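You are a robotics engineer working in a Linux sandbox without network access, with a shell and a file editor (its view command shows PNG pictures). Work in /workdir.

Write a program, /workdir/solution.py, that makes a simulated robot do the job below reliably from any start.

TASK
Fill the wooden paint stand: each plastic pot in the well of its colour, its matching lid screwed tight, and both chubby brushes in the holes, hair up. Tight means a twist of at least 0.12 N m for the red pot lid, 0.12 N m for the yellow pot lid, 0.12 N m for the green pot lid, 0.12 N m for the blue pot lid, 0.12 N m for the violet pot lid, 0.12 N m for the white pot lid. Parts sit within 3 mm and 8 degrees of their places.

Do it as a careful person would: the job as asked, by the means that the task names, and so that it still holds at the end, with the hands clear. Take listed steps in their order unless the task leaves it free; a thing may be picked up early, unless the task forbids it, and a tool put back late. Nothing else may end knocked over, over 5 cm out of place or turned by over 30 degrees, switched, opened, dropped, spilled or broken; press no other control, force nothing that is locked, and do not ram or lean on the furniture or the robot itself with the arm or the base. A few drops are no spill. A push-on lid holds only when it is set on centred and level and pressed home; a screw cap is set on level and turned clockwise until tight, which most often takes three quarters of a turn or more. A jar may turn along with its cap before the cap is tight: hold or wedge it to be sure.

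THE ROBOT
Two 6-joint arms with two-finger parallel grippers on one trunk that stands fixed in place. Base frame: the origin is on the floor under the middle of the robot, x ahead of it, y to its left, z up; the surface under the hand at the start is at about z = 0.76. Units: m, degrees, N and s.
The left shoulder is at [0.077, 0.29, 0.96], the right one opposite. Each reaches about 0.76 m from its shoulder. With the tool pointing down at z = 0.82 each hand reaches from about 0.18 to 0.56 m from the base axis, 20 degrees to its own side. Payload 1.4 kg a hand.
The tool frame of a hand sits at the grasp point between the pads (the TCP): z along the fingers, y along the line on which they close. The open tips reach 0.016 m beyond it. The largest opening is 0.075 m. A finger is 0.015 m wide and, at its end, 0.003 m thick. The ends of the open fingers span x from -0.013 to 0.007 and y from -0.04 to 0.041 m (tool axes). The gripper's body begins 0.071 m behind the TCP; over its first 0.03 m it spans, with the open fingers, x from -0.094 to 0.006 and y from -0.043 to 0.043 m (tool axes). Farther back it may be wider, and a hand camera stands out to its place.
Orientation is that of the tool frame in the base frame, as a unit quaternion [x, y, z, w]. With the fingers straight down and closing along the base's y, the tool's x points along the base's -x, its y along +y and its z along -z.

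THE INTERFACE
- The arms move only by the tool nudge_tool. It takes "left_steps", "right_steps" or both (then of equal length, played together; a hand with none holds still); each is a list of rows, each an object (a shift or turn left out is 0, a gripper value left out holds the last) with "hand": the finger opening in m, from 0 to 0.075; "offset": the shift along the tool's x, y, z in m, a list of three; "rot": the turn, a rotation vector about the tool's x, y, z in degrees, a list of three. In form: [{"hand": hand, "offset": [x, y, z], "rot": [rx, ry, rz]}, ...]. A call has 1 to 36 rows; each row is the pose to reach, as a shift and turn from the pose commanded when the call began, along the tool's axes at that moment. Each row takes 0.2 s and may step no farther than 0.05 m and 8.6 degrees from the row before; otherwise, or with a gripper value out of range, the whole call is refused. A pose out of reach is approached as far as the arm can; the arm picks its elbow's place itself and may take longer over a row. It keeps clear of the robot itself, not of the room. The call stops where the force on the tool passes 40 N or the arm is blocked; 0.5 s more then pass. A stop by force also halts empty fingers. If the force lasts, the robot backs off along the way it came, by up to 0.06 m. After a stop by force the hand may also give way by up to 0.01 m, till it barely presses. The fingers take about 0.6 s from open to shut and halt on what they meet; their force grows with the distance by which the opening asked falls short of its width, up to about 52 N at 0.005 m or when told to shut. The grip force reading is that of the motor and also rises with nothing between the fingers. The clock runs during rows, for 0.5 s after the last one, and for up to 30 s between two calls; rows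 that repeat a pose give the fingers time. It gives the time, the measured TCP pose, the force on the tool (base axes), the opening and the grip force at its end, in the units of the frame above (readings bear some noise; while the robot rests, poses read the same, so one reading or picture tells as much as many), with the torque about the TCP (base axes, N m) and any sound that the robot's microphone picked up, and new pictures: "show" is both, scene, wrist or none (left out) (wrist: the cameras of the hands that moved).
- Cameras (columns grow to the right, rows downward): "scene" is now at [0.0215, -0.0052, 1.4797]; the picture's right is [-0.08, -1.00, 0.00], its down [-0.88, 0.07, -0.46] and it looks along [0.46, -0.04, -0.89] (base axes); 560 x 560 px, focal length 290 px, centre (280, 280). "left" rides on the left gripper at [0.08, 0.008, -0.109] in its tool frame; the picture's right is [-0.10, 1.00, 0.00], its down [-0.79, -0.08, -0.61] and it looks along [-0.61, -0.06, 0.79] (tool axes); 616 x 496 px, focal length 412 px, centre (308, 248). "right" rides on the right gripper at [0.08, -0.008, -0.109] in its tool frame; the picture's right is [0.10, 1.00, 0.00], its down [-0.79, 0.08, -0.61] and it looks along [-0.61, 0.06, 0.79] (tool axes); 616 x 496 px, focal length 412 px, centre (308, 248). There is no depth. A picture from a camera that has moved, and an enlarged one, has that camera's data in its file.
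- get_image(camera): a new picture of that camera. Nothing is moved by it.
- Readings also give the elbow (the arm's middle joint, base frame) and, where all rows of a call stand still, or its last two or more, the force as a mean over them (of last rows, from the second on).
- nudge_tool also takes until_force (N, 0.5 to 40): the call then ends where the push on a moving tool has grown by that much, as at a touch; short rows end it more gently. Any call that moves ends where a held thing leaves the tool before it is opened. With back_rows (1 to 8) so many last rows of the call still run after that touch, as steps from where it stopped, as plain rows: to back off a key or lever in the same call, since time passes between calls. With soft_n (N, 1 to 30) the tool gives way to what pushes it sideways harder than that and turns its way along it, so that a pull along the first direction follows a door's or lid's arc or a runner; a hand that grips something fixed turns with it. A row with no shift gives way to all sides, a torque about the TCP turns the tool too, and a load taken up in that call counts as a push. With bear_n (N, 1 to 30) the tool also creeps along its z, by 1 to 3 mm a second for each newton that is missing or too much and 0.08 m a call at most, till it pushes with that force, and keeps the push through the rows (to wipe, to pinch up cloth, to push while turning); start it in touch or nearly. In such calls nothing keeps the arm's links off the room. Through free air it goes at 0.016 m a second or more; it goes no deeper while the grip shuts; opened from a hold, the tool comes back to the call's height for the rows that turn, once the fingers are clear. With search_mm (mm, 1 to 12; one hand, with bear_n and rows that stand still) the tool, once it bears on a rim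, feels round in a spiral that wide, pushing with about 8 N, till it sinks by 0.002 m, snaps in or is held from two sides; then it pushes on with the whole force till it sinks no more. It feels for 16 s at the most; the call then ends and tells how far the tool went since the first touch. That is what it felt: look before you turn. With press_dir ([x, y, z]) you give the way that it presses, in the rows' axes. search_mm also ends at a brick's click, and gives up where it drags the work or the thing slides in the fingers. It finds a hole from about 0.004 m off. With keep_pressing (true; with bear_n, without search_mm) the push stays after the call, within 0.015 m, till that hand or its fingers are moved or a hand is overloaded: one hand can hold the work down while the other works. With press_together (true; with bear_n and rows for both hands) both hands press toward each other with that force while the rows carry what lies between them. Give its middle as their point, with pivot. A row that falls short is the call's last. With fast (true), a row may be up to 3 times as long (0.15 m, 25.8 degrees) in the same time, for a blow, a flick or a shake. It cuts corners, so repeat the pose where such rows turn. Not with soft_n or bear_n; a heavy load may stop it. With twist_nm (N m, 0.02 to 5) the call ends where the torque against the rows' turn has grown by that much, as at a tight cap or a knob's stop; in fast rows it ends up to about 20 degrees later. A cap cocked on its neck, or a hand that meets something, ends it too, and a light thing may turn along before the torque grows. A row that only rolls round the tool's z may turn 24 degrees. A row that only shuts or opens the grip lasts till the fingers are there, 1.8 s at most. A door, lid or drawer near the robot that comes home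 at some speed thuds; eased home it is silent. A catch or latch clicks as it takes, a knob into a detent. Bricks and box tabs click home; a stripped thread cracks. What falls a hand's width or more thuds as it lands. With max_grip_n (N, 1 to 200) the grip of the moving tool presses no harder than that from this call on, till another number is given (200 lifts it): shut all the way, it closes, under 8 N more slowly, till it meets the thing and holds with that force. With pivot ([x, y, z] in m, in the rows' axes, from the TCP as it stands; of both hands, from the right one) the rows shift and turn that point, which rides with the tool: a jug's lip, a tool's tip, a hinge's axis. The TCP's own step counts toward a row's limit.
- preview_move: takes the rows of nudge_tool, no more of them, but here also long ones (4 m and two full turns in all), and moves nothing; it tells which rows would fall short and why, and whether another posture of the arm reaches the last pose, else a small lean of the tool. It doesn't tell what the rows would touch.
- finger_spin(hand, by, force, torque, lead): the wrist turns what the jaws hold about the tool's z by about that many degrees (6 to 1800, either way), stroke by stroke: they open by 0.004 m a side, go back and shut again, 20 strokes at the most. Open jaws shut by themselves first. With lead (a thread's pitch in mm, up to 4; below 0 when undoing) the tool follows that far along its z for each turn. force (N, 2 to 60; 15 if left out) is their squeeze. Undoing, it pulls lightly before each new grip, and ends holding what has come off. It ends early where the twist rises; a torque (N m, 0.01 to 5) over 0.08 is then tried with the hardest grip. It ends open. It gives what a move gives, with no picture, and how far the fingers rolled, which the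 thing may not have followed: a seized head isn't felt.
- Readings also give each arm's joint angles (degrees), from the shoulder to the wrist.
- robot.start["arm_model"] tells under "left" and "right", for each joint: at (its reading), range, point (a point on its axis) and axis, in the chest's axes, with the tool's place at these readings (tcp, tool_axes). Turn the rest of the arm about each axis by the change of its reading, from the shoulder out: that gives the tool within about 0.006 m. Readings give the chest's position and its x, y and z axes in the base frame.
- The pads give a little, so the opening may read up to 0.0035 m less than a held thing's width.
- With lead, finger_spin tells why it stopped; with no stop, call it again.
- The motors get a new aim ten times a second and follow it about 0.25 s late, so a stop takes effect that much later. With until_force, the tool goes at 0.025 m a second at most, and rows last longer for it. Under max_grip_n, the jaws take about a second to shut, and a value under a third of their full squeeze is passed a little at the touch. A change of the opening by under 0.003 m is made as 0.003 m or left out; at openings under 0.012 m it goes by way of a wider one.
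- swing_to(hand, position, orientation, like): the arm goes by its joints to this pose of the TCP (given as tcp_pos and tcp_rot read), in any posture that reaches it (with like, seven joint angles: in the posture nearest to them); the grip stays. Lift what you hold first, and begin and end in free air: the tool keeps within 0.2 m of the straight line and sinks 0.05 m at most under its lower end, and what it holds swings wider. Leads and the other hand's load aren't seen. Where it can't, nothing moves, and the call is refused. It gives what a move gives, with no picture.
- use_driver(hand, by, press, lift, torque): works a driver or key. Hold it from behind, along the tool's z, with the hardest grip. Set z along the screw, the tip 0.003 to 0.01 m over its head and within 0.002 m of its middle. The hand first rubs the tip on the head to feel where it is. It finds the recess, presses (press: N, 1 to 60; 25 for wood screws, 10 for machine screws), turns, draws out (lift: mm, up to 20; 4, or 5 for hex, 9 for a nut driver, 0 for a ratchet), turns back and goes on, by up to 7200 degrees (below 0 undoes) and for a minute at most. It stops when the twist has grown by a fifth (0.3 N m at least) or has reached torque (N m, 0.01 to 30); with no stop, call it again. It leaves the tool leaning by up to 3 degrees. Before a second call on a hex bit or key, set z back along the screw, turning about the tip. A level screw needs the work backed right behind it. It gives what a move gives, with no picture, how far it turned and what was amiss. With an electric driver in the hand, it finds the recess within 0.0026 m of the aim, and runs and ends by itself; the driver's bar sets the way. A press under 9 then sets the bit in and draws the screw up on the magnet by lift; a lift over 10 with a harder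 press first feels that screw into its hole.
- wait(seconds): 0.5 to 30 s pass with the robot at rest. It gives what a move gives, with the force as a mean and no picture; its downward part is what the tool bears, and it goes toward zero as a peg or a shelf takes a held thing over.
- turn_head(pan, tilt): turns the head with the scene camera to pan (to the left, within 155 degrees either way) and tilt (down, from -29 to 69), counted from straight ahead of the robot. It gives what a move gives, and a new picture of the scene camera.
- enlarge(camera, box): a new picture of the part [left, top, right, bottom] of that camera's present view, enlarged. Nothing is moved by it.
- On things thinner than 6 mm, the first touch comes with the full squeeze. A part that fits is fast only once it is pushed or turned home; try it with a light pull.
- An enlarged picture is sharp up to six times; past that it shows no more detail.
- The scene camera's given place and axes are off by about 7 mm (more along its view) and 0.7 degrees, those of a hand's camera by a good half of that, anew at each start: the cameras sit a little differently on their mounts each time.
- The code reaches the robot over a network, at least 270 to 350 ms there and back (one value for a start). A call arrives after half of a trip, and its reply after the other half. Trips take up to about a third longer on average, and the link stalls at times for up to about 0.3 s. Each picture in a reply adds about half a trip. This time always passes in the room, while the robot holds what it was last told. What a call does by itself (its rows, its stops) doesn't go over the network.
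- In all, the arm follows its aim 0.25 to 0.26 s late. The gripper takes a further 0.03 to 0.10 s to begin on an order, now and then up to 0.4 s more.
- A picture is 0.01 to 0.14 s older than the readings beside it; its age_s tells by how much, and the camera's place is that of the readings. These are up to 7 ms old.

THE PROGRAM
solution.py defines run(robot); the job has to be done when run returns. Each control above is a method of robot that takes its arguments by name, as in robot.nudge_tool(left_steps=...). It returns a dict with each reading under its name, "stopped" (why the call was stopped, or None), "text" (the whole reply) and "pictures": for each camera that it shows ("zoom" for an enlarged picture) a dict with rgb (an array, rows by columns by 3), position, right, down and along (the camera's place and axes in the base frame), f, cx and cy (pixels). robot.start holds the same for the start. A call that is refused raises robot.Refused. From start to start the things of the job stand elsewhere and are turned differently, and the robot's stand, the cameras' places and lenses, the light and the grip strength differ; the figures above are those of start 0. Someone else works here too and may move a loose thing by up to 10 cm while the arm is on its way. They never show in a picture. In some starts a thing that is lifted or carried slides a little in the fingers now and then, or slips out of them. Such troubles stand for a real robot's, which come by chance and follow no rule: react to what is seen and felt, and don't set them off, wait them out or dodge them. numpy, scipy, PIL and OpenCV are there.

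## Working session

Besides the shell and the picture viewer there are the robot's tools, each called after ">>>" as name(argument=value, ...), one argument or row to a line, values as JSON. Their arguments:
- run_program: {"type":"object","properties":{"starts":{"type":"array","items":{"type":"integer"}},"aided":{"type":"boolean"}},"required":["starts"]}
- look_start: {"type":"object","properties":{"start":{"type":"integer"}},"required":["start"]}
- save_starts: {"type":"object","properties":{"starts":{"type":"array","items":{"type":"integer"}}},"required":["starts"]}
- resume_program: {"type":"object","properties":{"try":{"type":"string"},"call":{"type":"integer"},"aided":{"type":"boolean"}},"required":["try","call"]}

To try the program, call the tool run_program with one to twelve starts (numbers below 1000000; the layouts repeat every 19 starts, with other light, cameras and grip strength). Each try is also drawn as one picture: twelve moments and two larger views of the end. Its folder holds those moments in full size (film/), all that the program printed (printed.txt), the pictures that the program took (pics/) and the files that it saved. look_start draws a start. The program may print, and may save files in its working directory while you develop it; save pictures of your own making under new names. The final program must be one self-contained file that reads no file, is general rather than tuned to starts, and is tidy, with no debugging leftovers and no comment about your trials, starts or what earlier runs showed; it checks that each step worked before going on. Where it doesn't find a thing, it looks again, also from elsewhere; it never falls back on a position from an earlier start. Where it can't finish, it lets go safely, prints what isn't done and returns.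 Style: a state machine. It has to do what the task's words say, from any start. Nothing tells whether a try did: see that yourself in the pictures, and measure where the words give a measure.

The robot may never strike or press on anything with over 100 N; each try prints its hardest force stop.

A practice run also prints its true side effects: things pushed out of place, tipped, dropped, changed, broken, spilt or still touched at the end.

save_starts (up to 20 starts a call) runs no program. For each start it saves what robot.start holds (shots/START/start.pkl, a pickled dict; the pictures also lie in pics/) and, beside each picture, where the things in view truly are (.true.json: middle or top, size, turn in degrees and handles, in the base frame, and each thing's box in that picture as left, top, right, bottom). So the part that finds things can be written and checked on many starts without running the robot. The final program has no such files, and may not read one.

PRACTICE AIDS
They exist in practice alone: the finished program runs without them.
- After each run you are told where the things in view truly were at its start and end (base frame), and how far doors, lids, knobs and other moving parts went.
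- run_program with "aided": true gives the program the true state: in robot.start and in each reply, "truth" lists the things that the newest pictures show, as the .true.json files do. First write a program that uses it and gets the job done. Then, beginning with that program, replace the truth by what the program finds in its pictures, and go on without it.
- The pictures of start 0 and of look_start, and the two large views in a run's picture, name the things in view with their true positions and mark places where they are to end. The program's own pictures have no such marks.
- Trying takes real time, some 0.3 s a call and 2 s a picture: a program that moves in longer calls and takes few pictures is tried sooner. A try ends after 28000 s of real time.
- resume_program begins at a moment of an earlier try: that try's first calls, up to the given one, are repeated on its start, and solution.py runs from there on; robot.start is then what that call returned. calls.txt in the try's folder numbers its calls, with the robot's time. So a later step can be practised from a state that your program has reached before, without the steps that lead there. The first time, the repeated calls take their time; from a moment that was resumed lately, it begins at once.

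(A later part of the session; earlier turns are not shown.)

```bash
cd /workdir && ls && wc -l geo.py plan.py hand.py see.py job.py dbg.py && cat mk.sh build.sh && ls runs | tail -15
```

```text
a.txt
b.txt
build.sh
cal.pkl
dbg.py
ds.py
dv.py
e1.py
e2.py
e3.py
e4.py
e5.py
e6.py
e7.py
ed.py
ed1.py
ed2.py
ed3.py
ed4.py
ed5.py
exp.py
geo.py
hand.py
job.py
kin.py
lib.py
lids.pkl
m1.py
m2.py
m3.py
m4.py
m5.py
m6.py
mk.sh
o23.pkl
off.py
old
pics
plan.py
pots.pkl
refs.pkl
runs
rv.py
see.py
sheet.py
shots
solution.py
start0
t1.py
t10.py
t11.py
t12.py
t13.py
t14.py
t15.py
t16.py
t17.py
t18.py
t19.py
t2.py
t20.py
t21.py
t22.py
t23.py
t24.py
t25.py
t26.py
t27.py
t28.py
t29.py
t3.py
t30.py
t31.py
t32.py
t33.py
t34.py
t35.py
t36.py
t37.py
t38.py
t39.py
t4.py
t40.py
t41.py
t42.py
t43.py
t44.py
t45.py
t46.py
t47.py
t48.py
t49.py
t5.py
t50.py
t51.py
t52.py
t53.py
t54.py
t55.py
t56.py
t57.py
t6.py
t7.py
t8.py
t9.py
v
vis.py
x1.py
x2.py
x3.py
x4.py
x5.py
x6.py
x7.py
   203 geo.py
   159 plan.py
   221 hand.py
   519 see.py
   836 job.py
   197 dbg.py
  2135 total
#!/bin/bash
# mk.sh [extra python lines...] : dev build
./build.sh geo.py plan.py hand.py see.py job.py dbg.py
for l in "$@"; do echo "$l" >> solution.py; done
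python3 -m pyflakes solution.py 2>/dev/null | grep -v redefinition; python3 -c "import ast;ast.parse(open('solution.py').read())"
#!/bin/bash
# usage: build.sh files...  -> solution.py
cat "$@" | grep -v -E "^from (geo|lib|vis|see|hand|plan|job) import" > solution.py
053_start135
054_start133
055_start133
056_start136
056_start137
056_start138
056_start139
056_start140
056_start141
056_start142
056_start143
056_start144
056_start145
056_start146
056_start147
```

```bash
cd /workdir && cat geo.py plan.py
```

```text
from collections import Counter
from copy import copy
from itertools import combinations, product

import cv2
import numpy as np
from numpy.lib.stride_tricks import sliding_window_view
from scipy.ndimage import maximum_filter
from scipy.optimize import least_squares
from scipy.spatial import ConvexHull
from scipy.spatial.transform import Rotation

# ---------------------------------------------------------------- geometry

X, Y, Z = np.eye(3)
DOWN = np.diag([-1.0, 1.0, -1.0])


def norm(v):
    return np.linalg.norm(v, axis=-1)


def unit(v):
    return v / np.maximum(norm(v), 1e-12)[..., None]


def angle(a, b):
    return np.degrees(np.arccos(np.clip((unit(a) * unit(b)).sum(-1), -1, 1)))


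def ramp(x, zero, one):
    return np.clip((x - zero) / (one - zero), 0, 1)


def turn(vector):
    """Rotation matrix, or a stack of them, for a rotation vector."""
    vector = np.asarray(vector, float)
    return Rotation.from_rotvec(vector.reshape(-1, 3)).as_matrix().reshape(vector.shape + (3,))


def pose(rotation=np.eye(3), position=(0, 0, 0)):
    rotation, position = np.asarray(rotation), np.asarray(position)
    T = np.zeros(np.broadcast_shapes(rotation.shape[:-2], position.shape[:-1]) + (4, 4))
    T[..., :3, :3], T[..., :3, 3], T[..., 3, 3] = rotation, position, 1
    return T


def shift(position):
    return pose(position=position)


def spin(degrees, axis=Z):
    return pose(turn(np.radians(degrees)[..., None] * axis))


def inv(T):
    return np.linalg.inv(T)


def apply(T, points):
    """Points moved by a pose, or by each of a stack of poses."""
    points = np.asarray(points)
    moved = np.atleast_2d(points) @ np.swapaxes(T[..., :3, :3], -1, -2) + T[..., None, :3, 3]
    return moved if points.ndim > 1 else moved[..., 0, :]


def twist(x):
    """Pose for a shift and a rotation vector."""
    return pose(turn(x[..., 3:6]), x[..., :3])


def untwist(T):
    return np.concatenate([T[..., :3, 3], Rotation.from_matrix(T[..., :3, :3]).as_rotvec()], -1)


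def along(axis, position):
    """A pose at a position whose z is the given axis."""
    axis = unit(np.asarray(axis, float))
    y = unit(np.cross(axis, np.where(np.abs(axis[..., :1]) < 0.9, X, Y)))
    return pose(np.stack([np.cross(y, axis), y, axis], -1), position)


def aligned(T, goal):
    """The goal, spun about its z so as to differ least from T."""
    R = goal[:3, :3].T @ T[:3, :3]
    return goal @ spin(np.degrees(np.arctan2(R[1, 0] - R[0, 1], R[0, 0] + R[1, 1])))


def line(A, B, step):
    """Poses on the straight way from A to B, at most a step apart."""
    way = untwist(inv(A) @ B)
    count = int(max(norm(way[:3]) / step, np.degrees(norm(way[3:])) / min(7, 500 * step))) + 1
    return A @ twist(np.linspace(0, 1, count + 1)[1:, None] * way)


def box(low, high):
    return np.array(list(product(*zip(low, high))))


def circle(radius, height=0.0, count=48):
    a = np.arange(count) * 2 * np.pi / count
    return np.stack([radius * np.cos(a), radius * np.sin(a), height + 0 * a], -1)


def directions(tilts, step):
    """Axes at these tilts from upright, about a step in degrees apart."""
    return np.vstack([circle(np.sin(tilt), np.cos(tilt), max(1, round(360 / step * np.sin(tilt)))) for tilt in np.radians(tilts)])


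# ---------------------------------------------------------------- arm model

SHOULDER_OUT, UPPER_ARM, FOREARM, WRIST = 0.02, 0.264, 0.2523, 0.0739
FOREARM_BEND = np.radians(13.76)
WRIST_TO_TCP = np.array([0.044, 0, 0.1664])
JOINT_LOW = np.radians([-130, -80, 28, -87, -81, -117])
JOINT_HIGH = np.radians([130, 115, 170, 87, 81, 117])


def links(q):
    """Elbow, wrist and tool for joint angles, seen from the arm's root."""
    yaw = turn(q[..., :1] * Z)
    pitches = np.cumsum(q[..., 1:4], -1) - [0, FOREARM_BEND, 0]
    upper, fore, hand = (yaw @ turn(pitches[..., i, None] * Y) for i in range(3))
    elbow = SHOULDER_OUT * yaw[..., 0] + UPPER_ARM * upper[..., 2]
    wrist = elbow + FOREARM * fore[..., 2]
    tool = hand @ turn(q[..., 4:5] * X) @ turn(q[..., 5:] * Z)
    return elbow, wrist, pose(tool, wrist + WRIST * hand[..., 2] + tool @ WRIST_TO_TCP)


def joint_angles(T):
    """Joint angles for a tool pose seen from the arm's root; the elbow is up, and stretches no farther than it may."""
    centre = T[..., :3, 3] - T[..., :3, :3] @ WRIST_TO_TCP
    yaw = np.arctan2(centre[..., 1], centre[..., 0])
    R = turn(-yaw[..., None] * Z) @ T[..., :3, :3]
    pitch = np.arctan2(R[..., 0, 2], R[..., 2, 2]) % (2 * np.pi)
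    side = -np.arcsin(np.clip(R[..., 1, 2], -1, 1))
    roll = np.arctan2(R[..., 1, 0], R[..., 1, 1])
    out = norm(centre[..., :2]) - SHOULDER_OUT - WRIST * np.sin(pitch)
    up = centre[..., 2] - WRIST * np.cos(pitch)
    bend = np.arccos(np.clip((out**2 + up**2 - UPPER_ARM**2 - FOREARM**2) / (2 * UPPER_ARM * FOREARM), -1, 1))
    bend = np.maximum(bend, JOINT_LOW[2] - FOREARM_BEND)
    lift = np.arctan2(out, up) - np.arctan2(FOREARM * np.sin(bend), UPPER_ARM + FOREARM * np.cos(bend))
    elbow = bend + FOREARM_BEND
    return np.stack([yaw, lift, elbow, pitch - lift - elbow, side, roll], -1)


class ArmModel:
    """Where the tool truly is for a reading: root, joint, sag and camera-mount errors, learnt from pictures."""

    MEAN = np.r_[np.zeros(12), np.radians([0.03, 0.05, 0.4, 0.4]), np.zeros(6)]
    SPREAD = np.r_[[0.01] * 3, np.radians([1, 1, 1, 0.7, 1.2, 1.5, 2.5, 2.5, 2.5]),
                   np.radians([0.05, 0.15, 0.3, 0.4]), [0.004] * 3, np.radians([0.35] * 3)]

    def __init__(self, root, mount):
        self.root, self.nominal_mount = shift(root), mount
        self.errors = self.MEAN

    @property
    def mount(self):
        return self.nominal_mount @ twist(self.errors[16:])

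    def bend(self, q):
        """How far the joints truly stand from their readings."""
        elbow, wrist, tool = links(q)
        hand = apply(tool, [-0.04, 0, -0.11])
        radial = turn(q[..., :1] * Z)[..., 0]
        e, w, h = ((p * radial).sum(-1) for p in (elbow, wrist, hand))
        sideways = -np.cross(radial, hand)[..., 2] * np.cos(q[..., 1:4].sum(-1))
        load = [0 * e, 11 * e + 13 * w + 11 * h, 13 * (w - e) + 11 * (h - e), 11 * (h - w), 7 * sideways, 0 * e]
        return self.errors[6:12] + np.stack(load, -1) * np.r_[0, self.errors[12:16], 0]

    def joints_read(self, read):
        return joint_angles(inv(self.root) @ read)

    def read(self, q):
        return self.root @ links(q)[2]

    def true(self, q):
        return self.root @ twist(self.errors[:6]) @ links(q + self.bend(q))[2]

    def joints(self, true):
        """The joint readings at which the tool has this true pose."""
        q = joint_angles(inv(self.root @ twist(self.errors[:6])) @ true)
        return q - self.bend(q - self.errors[6:12])

    def margin(self, true):
        """Degrees to the nearest joint limit, leaving the sag aside."""
        q = joint_angles(inv(self.root @ twist(self.errors[:6])) @ true) - self.errors[6:12]
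        return np.degrees(np.minimum(q - JOINT_LOW, JOINT_HIGH - q).min(-1))

    def learn(self, q, cameras):
        """Fits the errors to true camera poses at joint readings; gives the worst miss in metres."""
        weight = 1 / np.r_[[0.0006] * 3, np.radians([0.12] * 3)]

        def misses(errors):
            self.errors = errors
            return untwist(self.nominal_mount @ inv(cameras) @ self.true(q) @ self.mount @ inv(self.nominal_mount))

        def misfit(errors):
            return np.r_[(misses(errors) * weight).ravel(), (errors - self.MEAN) / self.SPREAD]

        best = least_squares(misfit, self.errors, x_scale=self.SPREAD, loss='soft_l1', f_scale=3, max_nfev=10).x
        return norm(misses(best)[:, :3]).max()
from geo import *

# ---------------------------------------------------------------- the things, in the frame that the stand sets

TABLE, BOARD, ON_RESTS, STAND_TOP = 0.76, 0.768, 0.784, 0.788
STAND_HALF = np.array([0.075, 0.125])
WELLS = {'red': (0.045, 0.087), 'green': (0.045, 0.022), 'violet': (0.045, -0.043),
         'yellow': (-0.026, 0.087), 'blue': (-0.026, 0.022), 'white': (-0.026, -0.043)}
HOLES = [(0.04, -0.1), (-0.03, -0.1)]
WELL_DEPTH, HOLE_DEPTH = 0.013, 0.022

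# Radius and ends along the axis, which points to the mouth, the lid's top or the hair. A jar is a pot with its lid.
SIZES = {'pot': (0.018, -0.019, 0.019), 'lid': (0.0185, -0.006, 0.006),
         'jar': (0.0185, -0.019, 0.021), 'brush': (0.006, -0.078, 0.078)}
FERRULE = 0.041


class Thing:
    def __init__(self, kind, colour, place):
        self.kind, self.colour, self.pose = kind, colour, place

    def __str__(self):
        return f'{self.colour} {self.kind}'

    @property
    def radius(self):
        return SIZES[self.kind][0]

    @property
    def opening(self):
        """How wide the fingers open for it."""
        return 2 * self.radius + 0.016

    @property
    def mark(self):
        """The point by which it is spotted."""
        return apply(self.pose, FERRULE * Z * (self.kind == 'brush'))

    def outline(self):
        """Points on its surface, in its own frame."""
        radius, low, high = SIZES[self.kind]
        return np.vstack([circle(radius, z, 8) for z in np.linspace(low, high, int((high - low) / 0.015) + 2)])

    def spots(self):
        """A few points all over it, that a view of it should show."""
        spine = np.linspace(*SIZES[self.kind][1:], 8)[1:-1, None] * Z
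        return apply(self.pose, spine) + self.radius * directions([0, 90, 180], 90)

    def bottom(self):
        return apply(self.pose, self.outline())[:, 2].min()

    def distance(self, points):
        radius, low, high = SIZES[self.kind]
        p = apply(inv(self.pose), points)
        return np.maximum(norm(p[..., :2]) - radius, np.abs(p[..., 2] - (low + high) / 2) - (high - low) / 2)

    def overlaps(self, other):
        return any(a.distance(apply(b.pose, 0.6 * b.outline())).min() < 0 for a, b in ((self, other), (other, self)))


class Solid:
    """A convex obstacle given by its corners."""

    def __init__(self, corners):
        self.corners = corners
        self.planes = np.unique(ConvexHull(corners).equations.round(6), axis=0)

    def distance(self, points):
        return (points @ self.planes[:, :3].T + self.planes[:, 3]).max(-1)


def hand_parts(opening):
    """Corners of the convex parts of a hand in its tool frame, the fingers first."""
    def section(side, z, back, thickness):
        return [(x, side * (opening / 2 + y), z) for x in (back, 0.006) for y in (0, thickness)]

    levels = [(0.016, -0.006, 0.003), (-0.02, -0.041, 0.009), (-0.071, -0.097, 0.028)]
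    fingers = [np.array(section(side, *a) + section(side, *b)) for a, b in zip(levels, levels[1:]) for side in (1, -1)]
    return fingers + [box((-0.097, -0.045, -0.105), (0.008, 0.045, -0.071)),
                      box((-0.08, -0.036, -0.21), (-0.008, 0.036, -0.105)),
                      box((0.008, -0.014, -0.125), (0.07, 0.014, -0.1)),
                      box((0.07, -0.022, -0.136), (0.104, 0.022, -0.1))]


def filled(corners, step):
    """Points on and in a convex part."""
    return np.vstack([np.linspace(a, b, int(norm(a - b) / step) + 2) for a, b in combinations(corners, 2)])


def hand_outline(opening):
    """Points on and in a hand, in its tool frame."""
    points = np.vstack([filled(part, 0.014) for part in hand_parts(opening)])
    corners = np.vstack(hand_parts(opening))
    return np.vstack([corners, points[np.unique(np.round(points / 0.014), axis=0, return_index=True)[1]]])


def clearance(tools, outline, obstacles, floor=TABLE, enough=0.02):
    """For each tool pose, how far the outline stays from the floor and the obstacles."""
    gap = np.minimum((tools[:, 2, :3] @ outline.T).min(1) + tools[:, 2, 3] - floor, enough)
    free = np.flatnonzero(gap > 0)
    points = apply(tools[free], outline).reshape(-1, 3)
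    owner = np.repeat(free, len(outline))
    hulls = [o.corners if isinstance(o, Solid) else apply(o.pose, o.outline()) for o in obstacles]
    low = points[:, 2] < max([hull[:, 2].max() for hull in hulls], default=0) + enough
    points, owner = points[low], owner[low]
    for obstacle, hull in zip(obstacles, hulls):
        near = ((points > hull.min(0) - enough) & (points < hull.max(0) + enough)).all(1)
        np.minimum.at(gap, owner[near], obstacle.distance(points[near]))
    return gap


# ---------------------------------------------------------------- grasps

APPROACH, HOVER = 0.06, 0.045
SPINS = spin(np.arange(0, 360, 10.0))


def make_grasps(kind, places):
    """Tool poses in a thing's frame, up to a spin about its axis, and their merits.

    They lean every way from the axis, at places given as (height on the axis, distance ahead of the TCP, merit).
    """
    tools, merits = [], []
    palm = [Solid(part) for part in hand_parts(0)[4:]]
    outline = Thing(kind, None, None).outline()
    for lean, (height, ahead, merit) in product(np.arange(-180, 180, 7.5), places):
        tool = pose(DOWN, height * Z) @ spin(lean, Y) @ shift(-ahead * Z)
        if min(part.distance(apply(inv(tool), outline)).min() for part in palm) > 0.008:
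            tools.append(tool)
            merits.append(merit - 0.3 * abs(np.sin(np.radians(lean))) * (kind != 'brush'))
    return np.array(tools), np.array(merits)


GRASPS = {
    'pot': make_grasps('pot', [(-0.008, 0.008, -0.1), (-0.002, 0.008, 0)]),
    'lid': make_grasps('lid', [(h, 0.01, -30 * abs(h - 0.002)) for h in (-0.002, 0, 0.002, 0.004)]),
    'jar': make_grasps('jar', [(-0.008, 0.008, -0.1), (0.015, 0.009, 0)]),
    'brush': make_grasps('brush', [(h, a, -20 * abs(a - 0.006) - 5 * abs(h))
                                   for h in (-0.04, -0.02, 0, 0.042) for a in (0.006, 0.012)]),
}


def rate(model, tools, opening, obstacles, floor):
    """Merit of working at each tool pose: room at the joints and around the hand; -inf where there is none."""
    shape, tools = tools.shape[:-2], tools.reshape(-1, 4, 4)
    merits = np.full(len(tools), -np.inf)
    keep = np.flatnonzero(model.margin(tools) > 2)
    back = tools[keep] @ shift(-APPROACH * Z)
    margin = np.min([model.margin(T) for T in (tools[keep], back, shift(HOVER * Z) @ tools[keep])], 0)
    keep, back, margin = keep[margin > 2], back[margin > 2], margin[margin > 2]
    outline = hand_outline(opening)
    gap = clearance(tools[keep], outline, [], floor)
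    keep, back, margin = keep[gap > 0], back[gap > 0], margin[gap > 0]
    tips = outline[:, 2] > 0.008
    gap = np.min([clearance(T, outline[~tips], obstacles, floor) for T in (tools[keep], back)], 0)
    tip_gap = clearance(tools[keep], outline[tips], obstacles, floor - 0.002)
    merit = ramp(margin, 0, 12) + ramp(gap, 0, 0.008) + 0.5 * ramp(tip_gap, 0, 0.004)
    merits[keep] = np.where((gap > 0.002) & (tip_gap > 0.001), merit, -np.inf)
    return merits.reshape(shape)
```

```bash
cd /workdir && cat hand.py
```

```text
from plan import *

# ---------------------------------------------------------------- arms

STROKE_STEP, HELD_BACK, LINK_RADIUS = 6.0, 0.014, 0.06
WRIST_FROM_TOOL = np.array([-0.044, 0, -0.24])
ARM_STIFFNESS, WRIST_STIFFNESS = 300, 9


class Trouble(Exception):
    """A step did not work."""


def camera_pose(picture):
    axes = np.array([picture['right'], picture['down'], picture['along']]).T
    return pose(Rotation.from_matrix(axes).as_matrix(), picture['position'])


class Arm:
    """One arm, moved in true poses of its tool."""

    def __init__(self, robot, side, readings):
        self.robot, self.side, self.readings = robot, side, readings
        self.sign = 1 if side == 'left' else -1
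        self.command = self.read
        self.model = ArmModel([0.06, 0.3 * self.sign, 0.96], inv(self.read) @ camera_pose(robot.start['pictures'][side]))
        self.rest = joint_angles(pose(DOWN, [0.27, 0, 0.04])) + np.radians([72 * self.sign, 0, 0, 0, 0, 0])
        self.lag = np.zeros(6)
        self.other = self.load = self.grip = None

    @property
    def read(self):
        return pose(Rotation.from_quat(self.readings[self.side + '_tcp_rot']).as_matrix(), self.readings[self.side + '_tcp_pos'])

    @property
    def joints(self):
        return self.model.joints_read(self.read)

    @property
    def tool(self):
        return self.model.true(self.joints)

    @property
    def aim(self):
        return self.model.true(self.model.joints_read(self.command))

    @property
    def camera(self):
        return self.tool @ self.model.mount

    @property
    def opening(self):
        return self.readings[self.side + '_grip_width']

    @property
    def torque(self):
        return np.dot(self.readings[self.side + '_moment'], self.read[:3, 2])

    @property
    def load_pose(self):
        return self.tool @ self.grip

    @property
    def load_upright(self):
        return angle(self.load_pose[:3, 2], Z) < 8

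    def outline(self):
        """Points on the hand and its load, in the tool frame."""
        load = [apply(self.grip, self.load.outline())] if self.load else []
        return np.vstack([hand_outline(self.opening), *load])

    def bones(self, joints):
        """Shoulder, elbow, wrist and the root of the hand for joint readings."""
        elbow, wrist, tool = links(joints)
        return self.model.root[:3, 3] + np.stack([0 * elbow, elbow, wrist, apply(tool, WRIST_FROM_TOOL + 0.04 * Z)], -2)

    def parts(self):
        """Corners of the convex parts of the hand and the arm."""
        bones, ball = self.bones(self.joints), 0.048 * directions([0, 60, 120, 180], 60)
        return [apply(self.tool, part) for part in hand_parts(self.opening)] + [np.r_[a + ball, b + ball] for a, b in zip(bones, bones[1:])]

    def room(self, tools, obstacles, floor=TABLE, enough=0.02):
        """For each tool pose, how far the hand and its load stay from some obstacles, and the links from the other arm."""
        bones = self.bones(self.model.joints(tools))
        points = np.linspace(bones[:, :-1], bones[:, 1:], 10)
        apart = np.min([Solid(part).distance(points) for part in self.other.parts()], (0, 1, 3)) - LINK_RADIUS
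        return np.minimum(clearance(tools, self.outline(), obstacles, floor, enough), apart)

    def nudge(self, rows):
        """After a stop, or a row out of reach, the robot counts from where the tool has got to."""
        reply = self.robot.nudge_tool(**{self.side + '_steps': rows})
        self.readings.update(reply)
        if reply['stopped'] or 'out of reach' in reply['text']:
            self.command = self.read
            raise Trouble(f"the {self.side} arm {reply['stopped'] or 'fell short'}")

    def go(self, path):
        """Goes through true poses, a row for each."""
        aims = [self.command]
        for aim in self.model.read(np.clip(self.model.joints(path), JOINT_LOW, JOINT_HIGH)):
            aims.extend(line(aims[-1], aim, 0.04))
        for first in range(1, len(aims), 24):
            part = np.array(aims[first:first + 24])
            ways, self.command = untwist(inv(self.command) @ part), part[-1]
            self.nudge([{'offset': way[:3].tolist(), 'rot': np.degrees(way[3:]).tolist()} for way in ways])

    def move(self, goal, step=0.015):
        self.go(line(self.aim, goal, step))

    def glide(self, goal, stage=0.01):
        """Goes straight to a pose in short stages, aiming off by as much as the joints have been lagging."""
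        way = line(self.tool, goal, stage / 2)
        for part in np.array_split(way, (len(way) + 1) // 2):
            lag = self.model.joints_read(self.command) - self.joints
            self.lag = 0.7 * lag + 0.3 * self.lag
            self.go(self.model.true(self.model.joints(part) + self.lag))
            due = self.model.true(self.model.joints_read(self.command) - self.lag)
            if norm((self.tool - due)[:3, 3]) > HELD_BACK:
                raise Trouble(f'something holds the {self.side} hand back')

    def press(self, depth):
        """Aims lower by a depth, slowly; the soft joints turn that into about 0.3 N a millimetre."""
        self.move(shift(-depth * Z) @ self.aim, 0.0025)

    def bear(self, aim, forces):
        """Aims off from a pose by as much as the arm and the wrist give way when the load bears with each of some forces."""
        wrist = apply(aim, WRIST_FROM_TOOL)
        bends = turn(np.cross(self.load_pose[:3, 3] - wrist, forces) / WRIST_STIFFNESS)
        self.go(pose(bends, wrist + forces / ARM_STIFFNESS) @ shift(-wrist) @ aim)

    def within_reach(self, tool):
        """A grasp, leant by a few degrees if the joints would meet their limits on the last of the way to it."""
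        tools = tool @ along(directions(range(0, 9, 2), 2), np.zeros(3))
        margins = self.model.margin(tools[:, None] @ shift([0 * Z, -0.02 * Z])).min(1)
        return tools[np.minimum(margins, 2).argmax()]

    def way_to(self, goal, obstacles, must=False):
        """The lowest way to a pose that clears the obstacles; else None or, if it must be, the best one."""
        outline, start = self.outline(), self.aim

        def gaps(poses):
            return self.room(np.r_[poses, shift(-0.008 * Z) @ poses], obstacles).reshape(2, -1).min(0)

        def reached(poses):
            return np.clip(self.model.joints(poses), JOINT_LOW, JOINT_HIGH)

        def way(height):
            def raised(T):
                return shift(np.maximum(0, height - apply(T, outline)[..., 2].min(-1))[..., None] * Z) @ T

            a, b = reached(raised(start)), reached(raised(goal))
            across = self.model.true(np.linspace(a, b, int(np.degrees(np.abs(b - a).max()) / 4) + 2))
            return self.model.true(reached(np.vstack([line(start, raised(start), 0.02), raised(across),
                                                      line(raised(goal), goal, 0.02)])))

        ends = gaps(np.array([start, goal]))
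        wanted = min(0.012, ends.min() - 0.001)
        short = norm(goal[:3, 3] - start[:3, 3]) < 0.08
        tried = []
        for height in [TABLE] * int(short) + [0.825, 0.86, 0.9, 0.94, 0.98]:
            path = way(height)
            tried.append((gaps(path).min(), path))
            if tried[-1][0] >= wanted:
                break
        gap, path = max(tried, key=lambda entry: entry[0])
        return path if must or gap > min(0, ends[0], max(ends[1], -0.002)) - 0.004 else None

    def travel(self, path):
        if path is None:
            raise Trouble(f'the {self.side} arm finds no free way')
        self.go(path)
        miss = untwist(inv(self.command) @ self.read)
        if norm(miss[:3]) > 0.03 or norm(miss[3:]) > 0.12:
            self.command = self.read
            raise Trouble(f'the {self.side} arm has not arrived')

    def stroke(self, place, grasp, obstacles):
        """The longest run of clockwise spins of a place through which the hand can keep a grasp."""
        spins = spin(-np.arange(0, 720, STROKE_STEP))
        tools = place @ spins @ grasp
        barred = (self.model.margin(tools) < 5) | (clearance(tools, hand_outline(0.053), obstacles) < 0.004)
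        runs = np.split(spins, np.flatnonzero(barred))
        return max((run[1:] for run in runs), key=len)

    def way_to_rest(self, obstacles, must=False):
        return [] if np.abs(self.joints - self.rest).max() < 0.1 else self.way_to(self.model.true(self.rest), obstacles, must)

    def park(self, obstacles):
        path = self.way_to_rest(obstacles, True)
        if len(path):
            self.travel(path)

    def settle(self):
        self.readings.update(self.robot.wait(seconds=0.5))

    def set_opening(self, opening):
        self.nudge([{'hand': opening}] * 2)

    def fits(self, thing):
        return 0.72 * 2 * thing.radius - 0.001 < self.opening < 2 * thing.radius + 0.002

    def check_grip(self, thing):
        if not self.fits(thing):
            raise Trouble(f'the {self.side} hand, {1000 * self.opening:.0f} mm open, does not hold the {thing}')

    def shut_on(self, thing):
        """Grips a thing, which the pads centre and square up between them."""
        self.set_opening(0)
        self.check_grip(thing)
        seen = inv(self.tool) @ thing.pose
        self.load, self.grip = thing, along(seen[:3, 2] * [1, 0, 1], seen[:3, 3] * [1, 0, 1])

    def release(self):
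        """Opens the hand and draws it back."""
        thing, self.load = self.load, None
        thing.pose = self.load_pose
        self.withdraw(thing.opening)

    def withdraw(self, opening):
        self.set_opening(opening)
        self.move(self.aim @ shift(-APPROACH * Z), 0.01)
```

```bash
cd /workdir && sed -n 1,420p job.py
```

```text
from see import *

# ---------------------------------------------------------------- what is known of the table

TRUNK = Solid(box((-0.2, -0.45, 0.7), (0.168, 0.45, 0.89)))
STRIP_HALF = 0.12
USUAL_MERIT = {'pot': 0.88, 'lid': 0.92, 'jar': 0.86, 'brush': 0.84}


def credit(thing, merit):
    """Above 0 where a match in a wide view is good enough to be believed."""
    return merit - USUAL_MERIT[thing.kind] + 0.26


def stands_at(thing, spot):
    return norm(thing.pose[:3, 3] - spot[:3, 3]) < 0.02 and angle(thing.pose[:3, 2], Z) < 10


class Table:
    """The stand and the things of the job. The bench is the place where the stand was first seen."""

    def __init__(self, stand):
        self.bench = self.stand = stand
        self.paints = {colour: [Thing('pot', colour, None), Thing('lid', colour, None)] for colour in WELLS}
        self.brushes = [Thing('brush', 'chubby', None) for _ in HOLES]
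        self.rests = {}

    def things(self):
        return [thing for group in (*self.paints.values(), self.brushes) for thing in group]

    def placed(self, *but):
        return [thing for thing in self.things() if thing.pose is not None and thing not in but]

    def obstacles(self, *but):
        """The trunk, the stand, whatever lies beyond the things of the job, the brushes' rests and those things."""
        stand = Solid(apply(self.stand, box((*-STAND_HALF, TABLE - STAND_TOP), (*STAND_HALF, 0))))
        farthest = max([0.09] + [apply(inv(self.bench), thing.pose[:3, 3])[0] for thing in self.placed()])
        clutter = Solid(apply(self.bench, box((farthest + 0.045, -0.7, -0.03), (0.7, 0.7, 0.012))))
        return [TRUNK, stand, clutter, *(rest for pair in self.rests.values() for rest in pair), *self.placed(*but)]

    def note(self, thing, place):
        """Records where a thing rests; under a brush that lies high there are two wooden rests."""
        thing.pose = place
        if thing.kind == 'brush' and place is not None and abs(place[2, 3] - ON_RESTS) < 0.007:
            frame = pose(np.array([place[:3, 2], np.cross(Z, place[:3, 2]), Z]).T, place[:3, 3] * [1, 1, 0])
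            self.rests[thing] = [Solid(apply(frame, box((x - 0.005, -0.015, TABLE), (x + 0.005, 0.015, 0.782)))) for x in (-0.061, 0.019)]

    def taken(self, point, *but):
        """Whether a known thing is at a point."""
        return any(thing.distance(point) < 0.006 for thing in self.placed(*but))

    def homes(self, thing):
        """The places in the stand that are meant for a thing."""
        if thing.kind == 'brush':
            return [self.stand @ shift([*hole, -SIZES['brush'][1] - HOLE_DEPTH]) for hole in HOLES]
        return [self.stand @ shift([*WELLS[thing.colour], -SIZES['pot'][1] - WELL_DEPTH])]

    def strip(self):
        """Places on the free strip of the table between the boards, and how handy each is."""
        front = np.clip(0.26 - self.bench[0, 3], -0.135, -0.115)
        ways = np.array(list(product(front + np.arange(0, 0.21, 0.04), np.linspace(-STRIP_HALF, STRIP_HALF, 25), [TABLE - STAND_TOP])))
        places = self.bench @ shift(ways)
        free = self.obstacles()[1].distance(places[:, :3, 3] + 0.01 * Z) > 0.035
        return places[free], front - ways[free, 0]

    def spot(self, thing, wanted_y):
        """A pose for a thing to stand on the free strip."""
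        places, handy = self.strip()
        places = places @ shift(-SIZES[thing.kind][1] * Z)
        room = np.min([other.distance(places[:, :3, 3]) for other in self.placed(thing)], 0, initial=1)
        return places[(handy + 10 * np.minimum(room, 0.075) - np.abs(places[:, 1, 3] - wanted_y)).argmax()]


# ---------------------------------------------------------------- the job

LID_SET, LID_TIGHT, NECK_DEPTH = 0.019, 0.015, 0.006
TABLE_TURN, AIR_TURN = 520, 150
STOP_TWIST, SLIP_TWIST = 0.42, 0.27
PLANTED_MERIT, HELD_MERIT = 0.45, 0.35
CLOSE_MERIT = {'pot': 0.52, 'lid': 0.58, 'jar': 0.44, 'brush': 0.5}
SURE_MERIT = {'pot': 0.55, 'lid': 0.84, 'jar': 0.5}
PUSH = np.linspace(0.1, 1, 8)[:, None] * [0, 0, -3.5]
RUB = PUSH[-1] + (np.sin(np.radians(np.arange(45, 361, 45)))[:, None] * circle(1.8, 0, 6)[:3, None]).reshape(-1, 3)
BESIDE = 0.002 * np.array([(0, 0), (0, 0), (1, 0), (-1, 0), (0, 1), (0, -1)])
PATIENCE = 9
HEAD_LEEWAY = spread(0.01, [0.7, 0.7, 1.4])
SIDE_TILTS = (30, 45, 60, 75, 90)
CLEAR_SIGHT = np.array([-0.3, 0, 0.95])
CALIBRATION_VIEWS = [(0, 0, 0, 0.27), (70, 15, 60, 0.24), (0, 25, 0, 0.21), (-70, 15, -60, 0.24), (0, 15, 90, 0.19), (20, 15, -90, 0.19)]


class Job:
    def __init__(self, robot):
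        self.robot = robot
        readings = dict(robot.start)
        self.arms = left, right = [Arm(robot, side, readings) for side in ('left', 'right')]
        left.other, right.other = right, left
        self.cameras = {name: Camera(robot, name) for name in ('scene', 'left', 'right')}
        self.table = self.head = self.task = None
        self.calibrated, self.covered, self.tight, self.done = set(), set(), set(), {}
        self.troubles, self.barren, self.widths = Counter(), [], {'pot': [], 'lid': []}
        self.dice = np.random.default_rng(0)

    def holder(self, thing):
        return next((arm for arm in self.arms if arm.load is thing), None)

    def obstacles(self, arm):
        """What an arm has to keep clear of, the other arm included."""
        for each in self.arms:
            if each.load:
                each.load.pose = each.load_pose
        return (self.table.obstacles(arm.load) if self.table else [TRUNK]) + [Solid(part) for part in arm.other.parts()]

    def travel(self, arm, goal):
        arm.travel(arm.way_to(goal, self.obstacles(arm)))

    def park(self, arm):
        arm.park(self.obstacles(arm))

    def park_both(self):
        """An empty hand goes first, unless only the other one has a free way."""
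        for arm in sorted(self.arms, key=lambda arm: (arm.way_to_rest(self.obstacles(arm)) is None, arm.load is not None)):
            self.park(arm)

    def varied(self, merits):
        """The merits, shaken up after trouble so that another way gets its turn."""
        return merits + 0.12 * min(self.troubles[self.task], 4) * self.dice.random(merits.shape)

    # ------------------------------------------------------------ looking

    def view(self, name, camera, around, arms, parts):
        """A view, enlarged around some points, in which some arms and parts hide what lies behind them."""
        depth = 1 if around is None else apply(inv(camera), around.mean(0))[2] + 0.005
        limbs = [filled(part, 0.008) for arm in arms for part in arm.parts()]
        limbs = [points[(0.02 < ahead) & (ahead < depth)] for points in limbs for ahead in [apply(inv(camera), points)[:, 2]]]
        return self.cameras[name].view(camera, around, [part for part in parts + limbs if len(part) > 2])

    def look(self, arm, around=None):
        arm.settle()
        return self.view(arm.side, arm.camera, around, [arm.other], arm.parts()[:5])

    def look_down(self, around):
        return self.view('scene', self.head, around, self.arms, [TRUNK.corners])

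    def look_at(self, arm, thing, margin):
        return self.look(arm, (apply(thing.pose, thing.outline())[:, None] + circle(margin, 0, 4)).reshape(-1, 3))

    def go_over(self, arm, point, yaw, lean, toward, height):
        """Brings a camera over a point, or as near as the arm can."""
        root = arm.model.root[:3, 3]
        bearing = np.degrees(np.arctan2(*(point - root)[1::-1]))
        tool = spin(bearing + toward) @ spin(-lean, Y) @ spin(yaw - toward) @ pose(DOWN)
        sight = apply(tool, unit(CLEAR_SIGHT))
        tool = shift(point + sight * height / sight[2] - apply(tool, arm.model.mount[:3, 3])) @ tool
        while arm.model.margin(tool) < 4 and norm(tool[:2, 3] - root[:2]) > 0.2:
            tool[:2, 3] += 0.01 * unit(root[:2] - tool[:2, 3])
        self.travel(arm, tool)

    def way_to_see(self, arm, thing, points, eye, near, tilts):
        """A way, if there is one, to see some points at a thing from another side than an eye does, with the arm close to a pose."""
        target, mount, ways, obstacles = points.mean(0), arm.model.mount, directions(tilts, 15), self.obstacles(arm)
        sight = pose(along(CLEAR_SIGHT, np.zeros(3))[:3, :3], mount[:3, 3])
        tools = along(-ways, target)[:, None] @ SPINS[::2] @ shift(-0.21 * Z) @ inv(sight)
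        rays = points + np.linspace(0.1, 0.9, 17)[:, None, None, None] * (target + 0.21 * ways[:, None] - points)
        open_air = ramp(np.min([obstacle.distance(rays.reshape(-1, 3)) for obstacle in obstacles if obstacle is not thing], 0), 0, 0.008)
        seen = open_air.reshape(rays.shape[:-1]).min(0)[:, None] * self.cameras[arm.side].shows(mount, hand_parts(arm.opening)[:5], apply(inv(tools), points))
        if thing.kind == 'brush':
            axis = thing.pose[:3, 2]
            apart = 90 - np.abs(90 - angle(np.cross(ways, axis), np.cross(eye - target, axis)))
            sides = ramp(apart, 10, 55) * ramp(norm(np.cross(ways, axis)), 0.4, 0.85)
        else:
            sides = ramp(angle(ways, eye - target), 10, 38)
        merits = self.varied(4 * seen.mean(-1) + 2 * sides[:, None] - 0.3 * norm(arm.model.joints(tools) - arm.model.joints(near)))
        usable = (arm.model.margin(tools) > 4) & (seen.mean(-1) > 0.4)
        tools, merits = tools[usable], merits[usable]
        for first in range(0, len(tools), 100):
            batch = np.argsort(-merits)[first:first + 100]
            room = arm.room(tools[batch], obstacles, BOARD, 0.04)
            best = np.argsort(-merits[batch] - 0.7 * ramp(room, 0.022, 0.04))
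            for tool in tools[batch][best][room[best] > 0.022][:8]:
                path = arm.way_to(tool, obstacles)
                if path is not None:
                    return path

    def anchor(self, view):
        """How far a view's camera is off, by the stand that it shows; None if that is not where it should be."""
        seen = find_stand(view, self.table.stand, 0.03, spread(0.003, [0.3, 0.3, 0.6]))
        if seen is not None and norm(seen[:3, 3] - self.table.stand[:3, 3]) < 0.015:
            return self.table.stand @ inv(seen)

    def missed(self, thing):
        """Forgets a thing that a close look does not show, unless it is felt in a hand; gives the trouble."""
        if not self.holder(thing):
            self.barren.append(Thing(thing.kind, thing.colour, thing.pose))
            thing.pose = None
        return Trouble(f'the {thing} is not seen where it should be')

    def find_resting(self, views, thing):
        """Updates where a thing rests, if close views show it; tells whether they do."""
        place, merit = find_again(views, thing)
        for mate in self.table.paints.get(thing.colour, []):
            if mate is not thing and not self.holder(mate) and merit < 0.8:
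                mates_place, mates_merit = find_on(views, mate, [thing.mark], thing.bottom())
                if mates_merit > max(merit + 0.18, 0.75):
                    mate.pose, thing.pose = mates_place, None
                    raise Trouble(f'what was taken for the {thing} is the {mate}')
        if merit < CLOSE_MERIT[thing.kind]:
            return False
        place = right_way_up(views[0], place) if thing.kind == 'lid' else place
        stands = thing.kind != 'brush' and angle(place[:3, 2], Z) < 7
        self.table.note(thing, aligned(thing.pose, shift(place[:3, 3]) if stands else place))
        return True

    def find_held(self, views, holder, leeway, fan=93):
        """Updates where a thing is in a hand, if close views show it; gives the merit, 0 if they do not."""
        thing = holder.load
        holder.check_grip(thing)
        place, merit = find_near(views, thing, holder.load_pose, leeway, holder.tool, fan)
        if merit < HELD_MERIT:
            return 0
        thing.pose = aligned(holder.load_pose, place)
        return merit

    def measure_load(self, arm):
        """Checks the grip and sees how the load sits in it; in doubt, or if it is seen end on, the other hand looks how it leans.

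        A brush lies in line with the hand's camera, which cannot tell how it has turned.
        """
        thing, helper, shifts = arm.load, arm.other, [0.002, 0.001, 0.002]
        arm.check_grip(thing)
        thing.pose = arm.load_pose
        if thing.kind == 'brush':
            return
        view = self.look_at(arm, thing, 0.01)
        merit = self.find_held([view], arm, spread(shifts, [1, 5, 1]))
        place, axis = thing.pose, thing.pose[:3, 2]
        if merit < SURE_MERIT[thing.kind] or angle(axis, arm.load_pose[:3, 2]) > 10 or abs(angle(axis, view.eye - place[:3, 3]) - 90) > 70:
            path = self.way_to_see(helper, thing, thing.spots(), view.eye, helper.tool, SIDE_TILTS)
            if path is not None:
                helper.travel(path)
                if self.find_held([self.look_at(helper, thing, 0.025), view], arm, spread(0.005, 3)):
                    arm.grip = inv(arm.tool) @ thing.pose
                    self.find_held([view], arm, spread(shifts, 1), fan=1)
                    place = thing.pose
                self.park(helper)
        thing.pose, arm.grip = place, inv(arm.tool) @ place

    def pot_hangs_on(self, arm):
        """Sees if the lid in a hand has taken hold of its pot and lifted it; then the load is a jar."""
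        lid = Thing('lid', arm.load.colour, arm.load_pose)
        pot = Thing('pot', lid.colour, lid.pose @ shift(-(LID_SET + LID_TIGHT) / 2 * Z))
        view = self.look_at(arm, pot, 0.015).behind([lid])
        if fit([view], looks_of(pot), pot.pose, spread(0.001, 2), reach=0.002)[1] < 0.48:
            return False
        arm.grip = arm.grip @ shift(-LID_TIGHT * Z)
        arm.load = Thing('jar', lid.colour, arm.load_pose)
        self.table.paints[lid.colour] = [arm.load]
        return True

    def views_of_brush(self, arm, brush, home, eye, exact=True):
        """Two views of an upright brush and its hole: from another side than an eye's, and from a third.

        They are set right by the stand; unless they have to be exact, they also serve if it is hidden.
        """
        hole = home[:3, 3] * [1, 1, 0] + STAND_TOP * Z
        stand_end = apply(self.table.stand, box((-0.06, -0.115, 0.002), (0.06, -0.08, 0.002))[::2])
        points, views = np.r_[apply(brush.pose, np.linspace(-0.05, 0.03, 6)[:, None] * Z), hole + circle(0.025, 0.002, 4), stand_end], []
        for _ in range(4):
            arm.travel(self.way_to_see(arm, brush, points, eye, arm.tool, (35, 45, 55, 65)))
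            view = self.look(arm, hole + box((-0.07, -0.07, -0.01), (0.07, 0.07, 0.13)))
            error, eye = self.anchor(view.behind([*self.done, brush])), view.eye
            if error is not None:
                view.camera = error @ view.camera
            if error is not None or not exact:
                views.append(view.of(brush, self.done))
            if len(views) == 2:
                self.park(arm)
                return views
        raise Trouble('the stand is not where it was')

    def review(self, view):
        """Forgets the things in the stand that a view no longer shows as well as they were seen there."""
        for thing, merit in list(self.done.items()):
            if find_home([view.of(thing, self.done)], thing, thing.pose)[1] < merit - 0.15:
                print(f'trouble: the {thing} has left its place')
                del self.done[thing]
                thing.pose = None

    def confirm(self, areas):
        """Confirms the things where they were, in views of level areas; forgets those that are gone."""
        table = self.table
        planted = [brush for brush in table.placed() if brush.kind == 'brush' and brush.pose[2, 2] > 0.9]
        for thing in table.placed(*self.done, *planted, *(arm.load for arm in self.arms)):
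            view = min(areas, key=lambda area: norm(area[1].mean(0) - thing.pose[:3, 3]))[0]
            place, merit = find_at(view, thing, thing.mark, table.stand, thing.pose)
            table.note(thing, place if credit(thing, merit) > 0.03 else None)

    def search(self, areas):
        """Seeks the things whose places are not known, in views of level areas."""
        for colour, group in self.table.paints.items():
            lost = [thing for thing in group if thing.pose is None]
            if colour in self.covered and len(lost) == len(group):
                kinds = ['jar'] if colour in self.tight else ['jar', 'pot', 'lid']
                found = self.candidates(areas, [Thing(kind, colour, None) for kind in kinds])
                if found:
                    kinds = ['jar'] if max(found, key=found.get).kind == 'jar' else ['pot', 'lid']
                    group[:] = lost = [Thing(kind, colour, None) for kind in kinds]
            self.assign(lost, areas)
        self.assign([brush for brush in self.table.brushes if brush.pose is None], areas)

    def candidates(self, areas, sought):
        """Matches for things of one colour where no known thing is, and how believable each is."""
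        found = {}
        for (view, corners), kind in product(areas, sorted({thing.kind for thing in sought})):
            for seed in seeds(view, Thing(kind, sought[0].colour, None), corners.min(0), corners.max(0)):
                if not self.table.taken(seed):
                    thing = Thing(kind, sought[0].colour, None)
                    thing.pose, merit = find_at(view, thing, seed, self.table.stand)
                    if credit(thing, merit) > 0 and not any(map(thing.overlaps, self.table.placed())):
                        doubt = sum(str(other) == str(thing) and other.distance(thing.pose[:3, 3]) < 0.02 for other in self.barren)
                        found[thing] = credit(thing, merit) - 0.12 * doubt
        return {thing: belief for thing, belief in found.items() if belief > 0}

    def assign(self, lost, areas):
        """Gives one or two lost things the matches that are the most believable together."""
        found, kinds = self.candidates(areas, lost), Counter(thing.kind for thing in lost)
        choices = [*combinations(found, 1), *((a, b) for a, b in combinations(found, 2) if not a.overlaps(b))]
        choices = [matches for matches in choices if not Counter(match.kind for match in matches) - kinds]
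        for match in max(choices, key=lambda matches: sum(map(found.get, matches)), default=()):
            self.table.note(next(thing for thing in lost if thing.kind == match.kind and thing.pose is None), match.pose)

    # ------------------------------------------------------------ getting a thing into the right grip

    def rate_at(self, arm, thing, place, grasps, *but):
        """Merit of each grasp, at each spin, of a thing that stands at a place."""
        on_strip = abs(apply(inv(self.table.bench), place[:3, 3])[1]) < STRIP_HALF + 0.005
        floor = TABLE if on_strip else np.clip(Thing(thing.kind, None, place).bottom(), TABLE, BOARD)
        return rate(arm.model, place @ SPINS @ grasps[:, None], thing.opening, self.table.obstacles(thing, *but), floor)

    def rate_load(self, arm, place, *but):
        return self.rate_at(arm, arm.load, place, inv(arm.grip)[None], *but)[0]

    def take(self, arm, thing, tool, find, tilts):
        """Looks at a thing from two sides and grips it close to a planned pose, unless it lies otherwise than thought."""
        grasp, back = inv(thing.pose) @ tool, shift(-APPROACH * Z)

        def turned():
            return angle((thing.pose @ grasp)[:3, :3].T, tool[:3, :3].T).max()

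        arm.set_opening(thing.opening)
        arm.travel(self.way_to_see(arm, thing, thing.spots(), apply(tool @ back, arm.model.mount[:3, 3]), tool @ back, tilts))
        aside = [view for view in [self.look_at(arm, thing, 0.025)] if find([view])]
        if turned() > 25:
            return False
        self.travel(arm, thing.pose @ grasp @ back)
        if not find([self.look_at(arm, thing, 0.012 if aside else 0.025), *aside]):
            raise self.missed(thing)
        if turned() > 12:
            return False
        goal = arm.within_reach(thing.pose @ grasp)
        arm.glide(goal @ shift(-0.035 * Z), 0.02)
        arm.glide(goal)
        arm.shut_on(thing)
        return True

    def pick_up(self, thing, prospects):
        grasps, merits = GRASPS[thing.kind]
        totals = self.varied(np.array([self.rate_at(arm, thing, thing.pose, grasps) + (merits + prospects[arm])[:, None] for arm in self.arms]))
        if not np.isfinite(totals.max()):
            raise Trouble(f'no hand can get at the {thing}')
        side, grasp, spun = np.unravel_index(totals.argmax(), totals.shape)
        arm = self.arms[side]
        self.park(arm.other)
        if self.take(arm, thing, thing.pose @ SPINS[spun] @ grasps[grasp], lambda views: self.find_resting(views, thing), (0, 15, 30, 45, 55)):
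            self.feel_end(arm)
            arm.move(shift(0.04 * Z) @ arm.aim, 0.008)
            self.measure_load(arm)

    def feel_end(self, arm):
        """The ends of the white jar look alike, but a lid is wider than a pot."""
        thing = arm.load
        if thing.kind in self.widths:
            self.widths[thing.kind].append(arm.opening)
        elif thing.colour == 'white':
            by_lid = arm.opening > np.mean([np.median(widths) for widths in self.widths.values()])
            if by_lid != (apply(inv(arm.grip), 0.009 * Z)[2] > 0.004):
                arm.grip = arm.grip @ pose(DOWN, sum(SIZES['jar'][1:]) * Z)

    def meet(self, giver, prospects, sweep=0):
        """The free hand grips what the other one holds, in the air, where that one can turn it through a sweep."""
        taker, thing = giver.other, giver.load
        grasps, merits = GRASPS[thing.kind]
        merits, spins = merits + prospects, SPINS[::2]
        held = inv(giver.grip)
        solids = [Solid(apply(held, part)) for part in hand_parts(giver.opening)]
        tools = (spins @ grasps[np.isfinite(merits), None]).reshape(-1, 4, 4)
        gaps = np.min([clearance(tools @ shift(-back * Z), hand_outline(opening), solids, -1)
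                       for back, opening in ((0, giver.opening), (0, thing.opening), (0.03, thing.opening))], 0)
        merits = np.repeat(merits[np.isfinite(merits)], len(spins)) + np.where(gaps > 0.003, 2 * ramp(gaps, 0, 0.012), -np.inf)
        best = np.argsort(-merits)[:60]
        tools, merits = tools[best], merits[best]
        x, obstacles = self.table.bench[0, 3], self.table.obstacles(thing)
        points = np.array(list(product((x - 0.12, x - 0.06, x), (-0.03, 0, 0.03), (0.87, 0.9, 0.94, 0.98))))
        places = (along(directions(range(0, 181, 30), 30), points[:, None])[:, :, None] @ spins).reshape(-1, 4, 4)
        swept = spin(-np.arange(0, sweep + 1, 30.0)) @ held
        for tool in swept:
            places = places[(giver.model.margin(places @ tool) > 3) & (apply(places @ tool, WRIST_FROM_TOOL)[:, 2] > 0.88)]
        for tool in swept:
            places = places[clearance(places @ tool, giver.outline(), obstacles, BOARD) > 0.015]
        aims = places[:, None] @ tools
        wrists = apply(aims, WRIST_FROM_TOOL)
        margins = np.minimum(taker.model.margin(aims), giver.model.margin(places @ held)[:, None])
        apart = taker.sign * (wrists - apply(places @ held, WRIST_FROM_TOOL)[:, None])[..., 1]
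        totals = self.varied(merits + 2 * ramp(margins, 3, 14) + 2 * ramp(apart, 0.1, 0.35) - 12 * places[:, None, 2, 3])
        totals[(margins < 3) | (apart < 0.12) | (wrists[..., 2] < 0.88)] = -np.inf
        for i, j in zip(*np.unravel_index(np.argsort(-totals, axis=None)[:1000], totals.shape)):
            way = aims[i, j] @ shift([0 * Z, -APPROACH * Z])
            if np.isfinite(totals[i, j]) and taker.model.margin(way[1]) > -5:
                if clearance(way, hand_outline(thing.opening), obstacles, BOARD).min() > 0.018:
                    break
```

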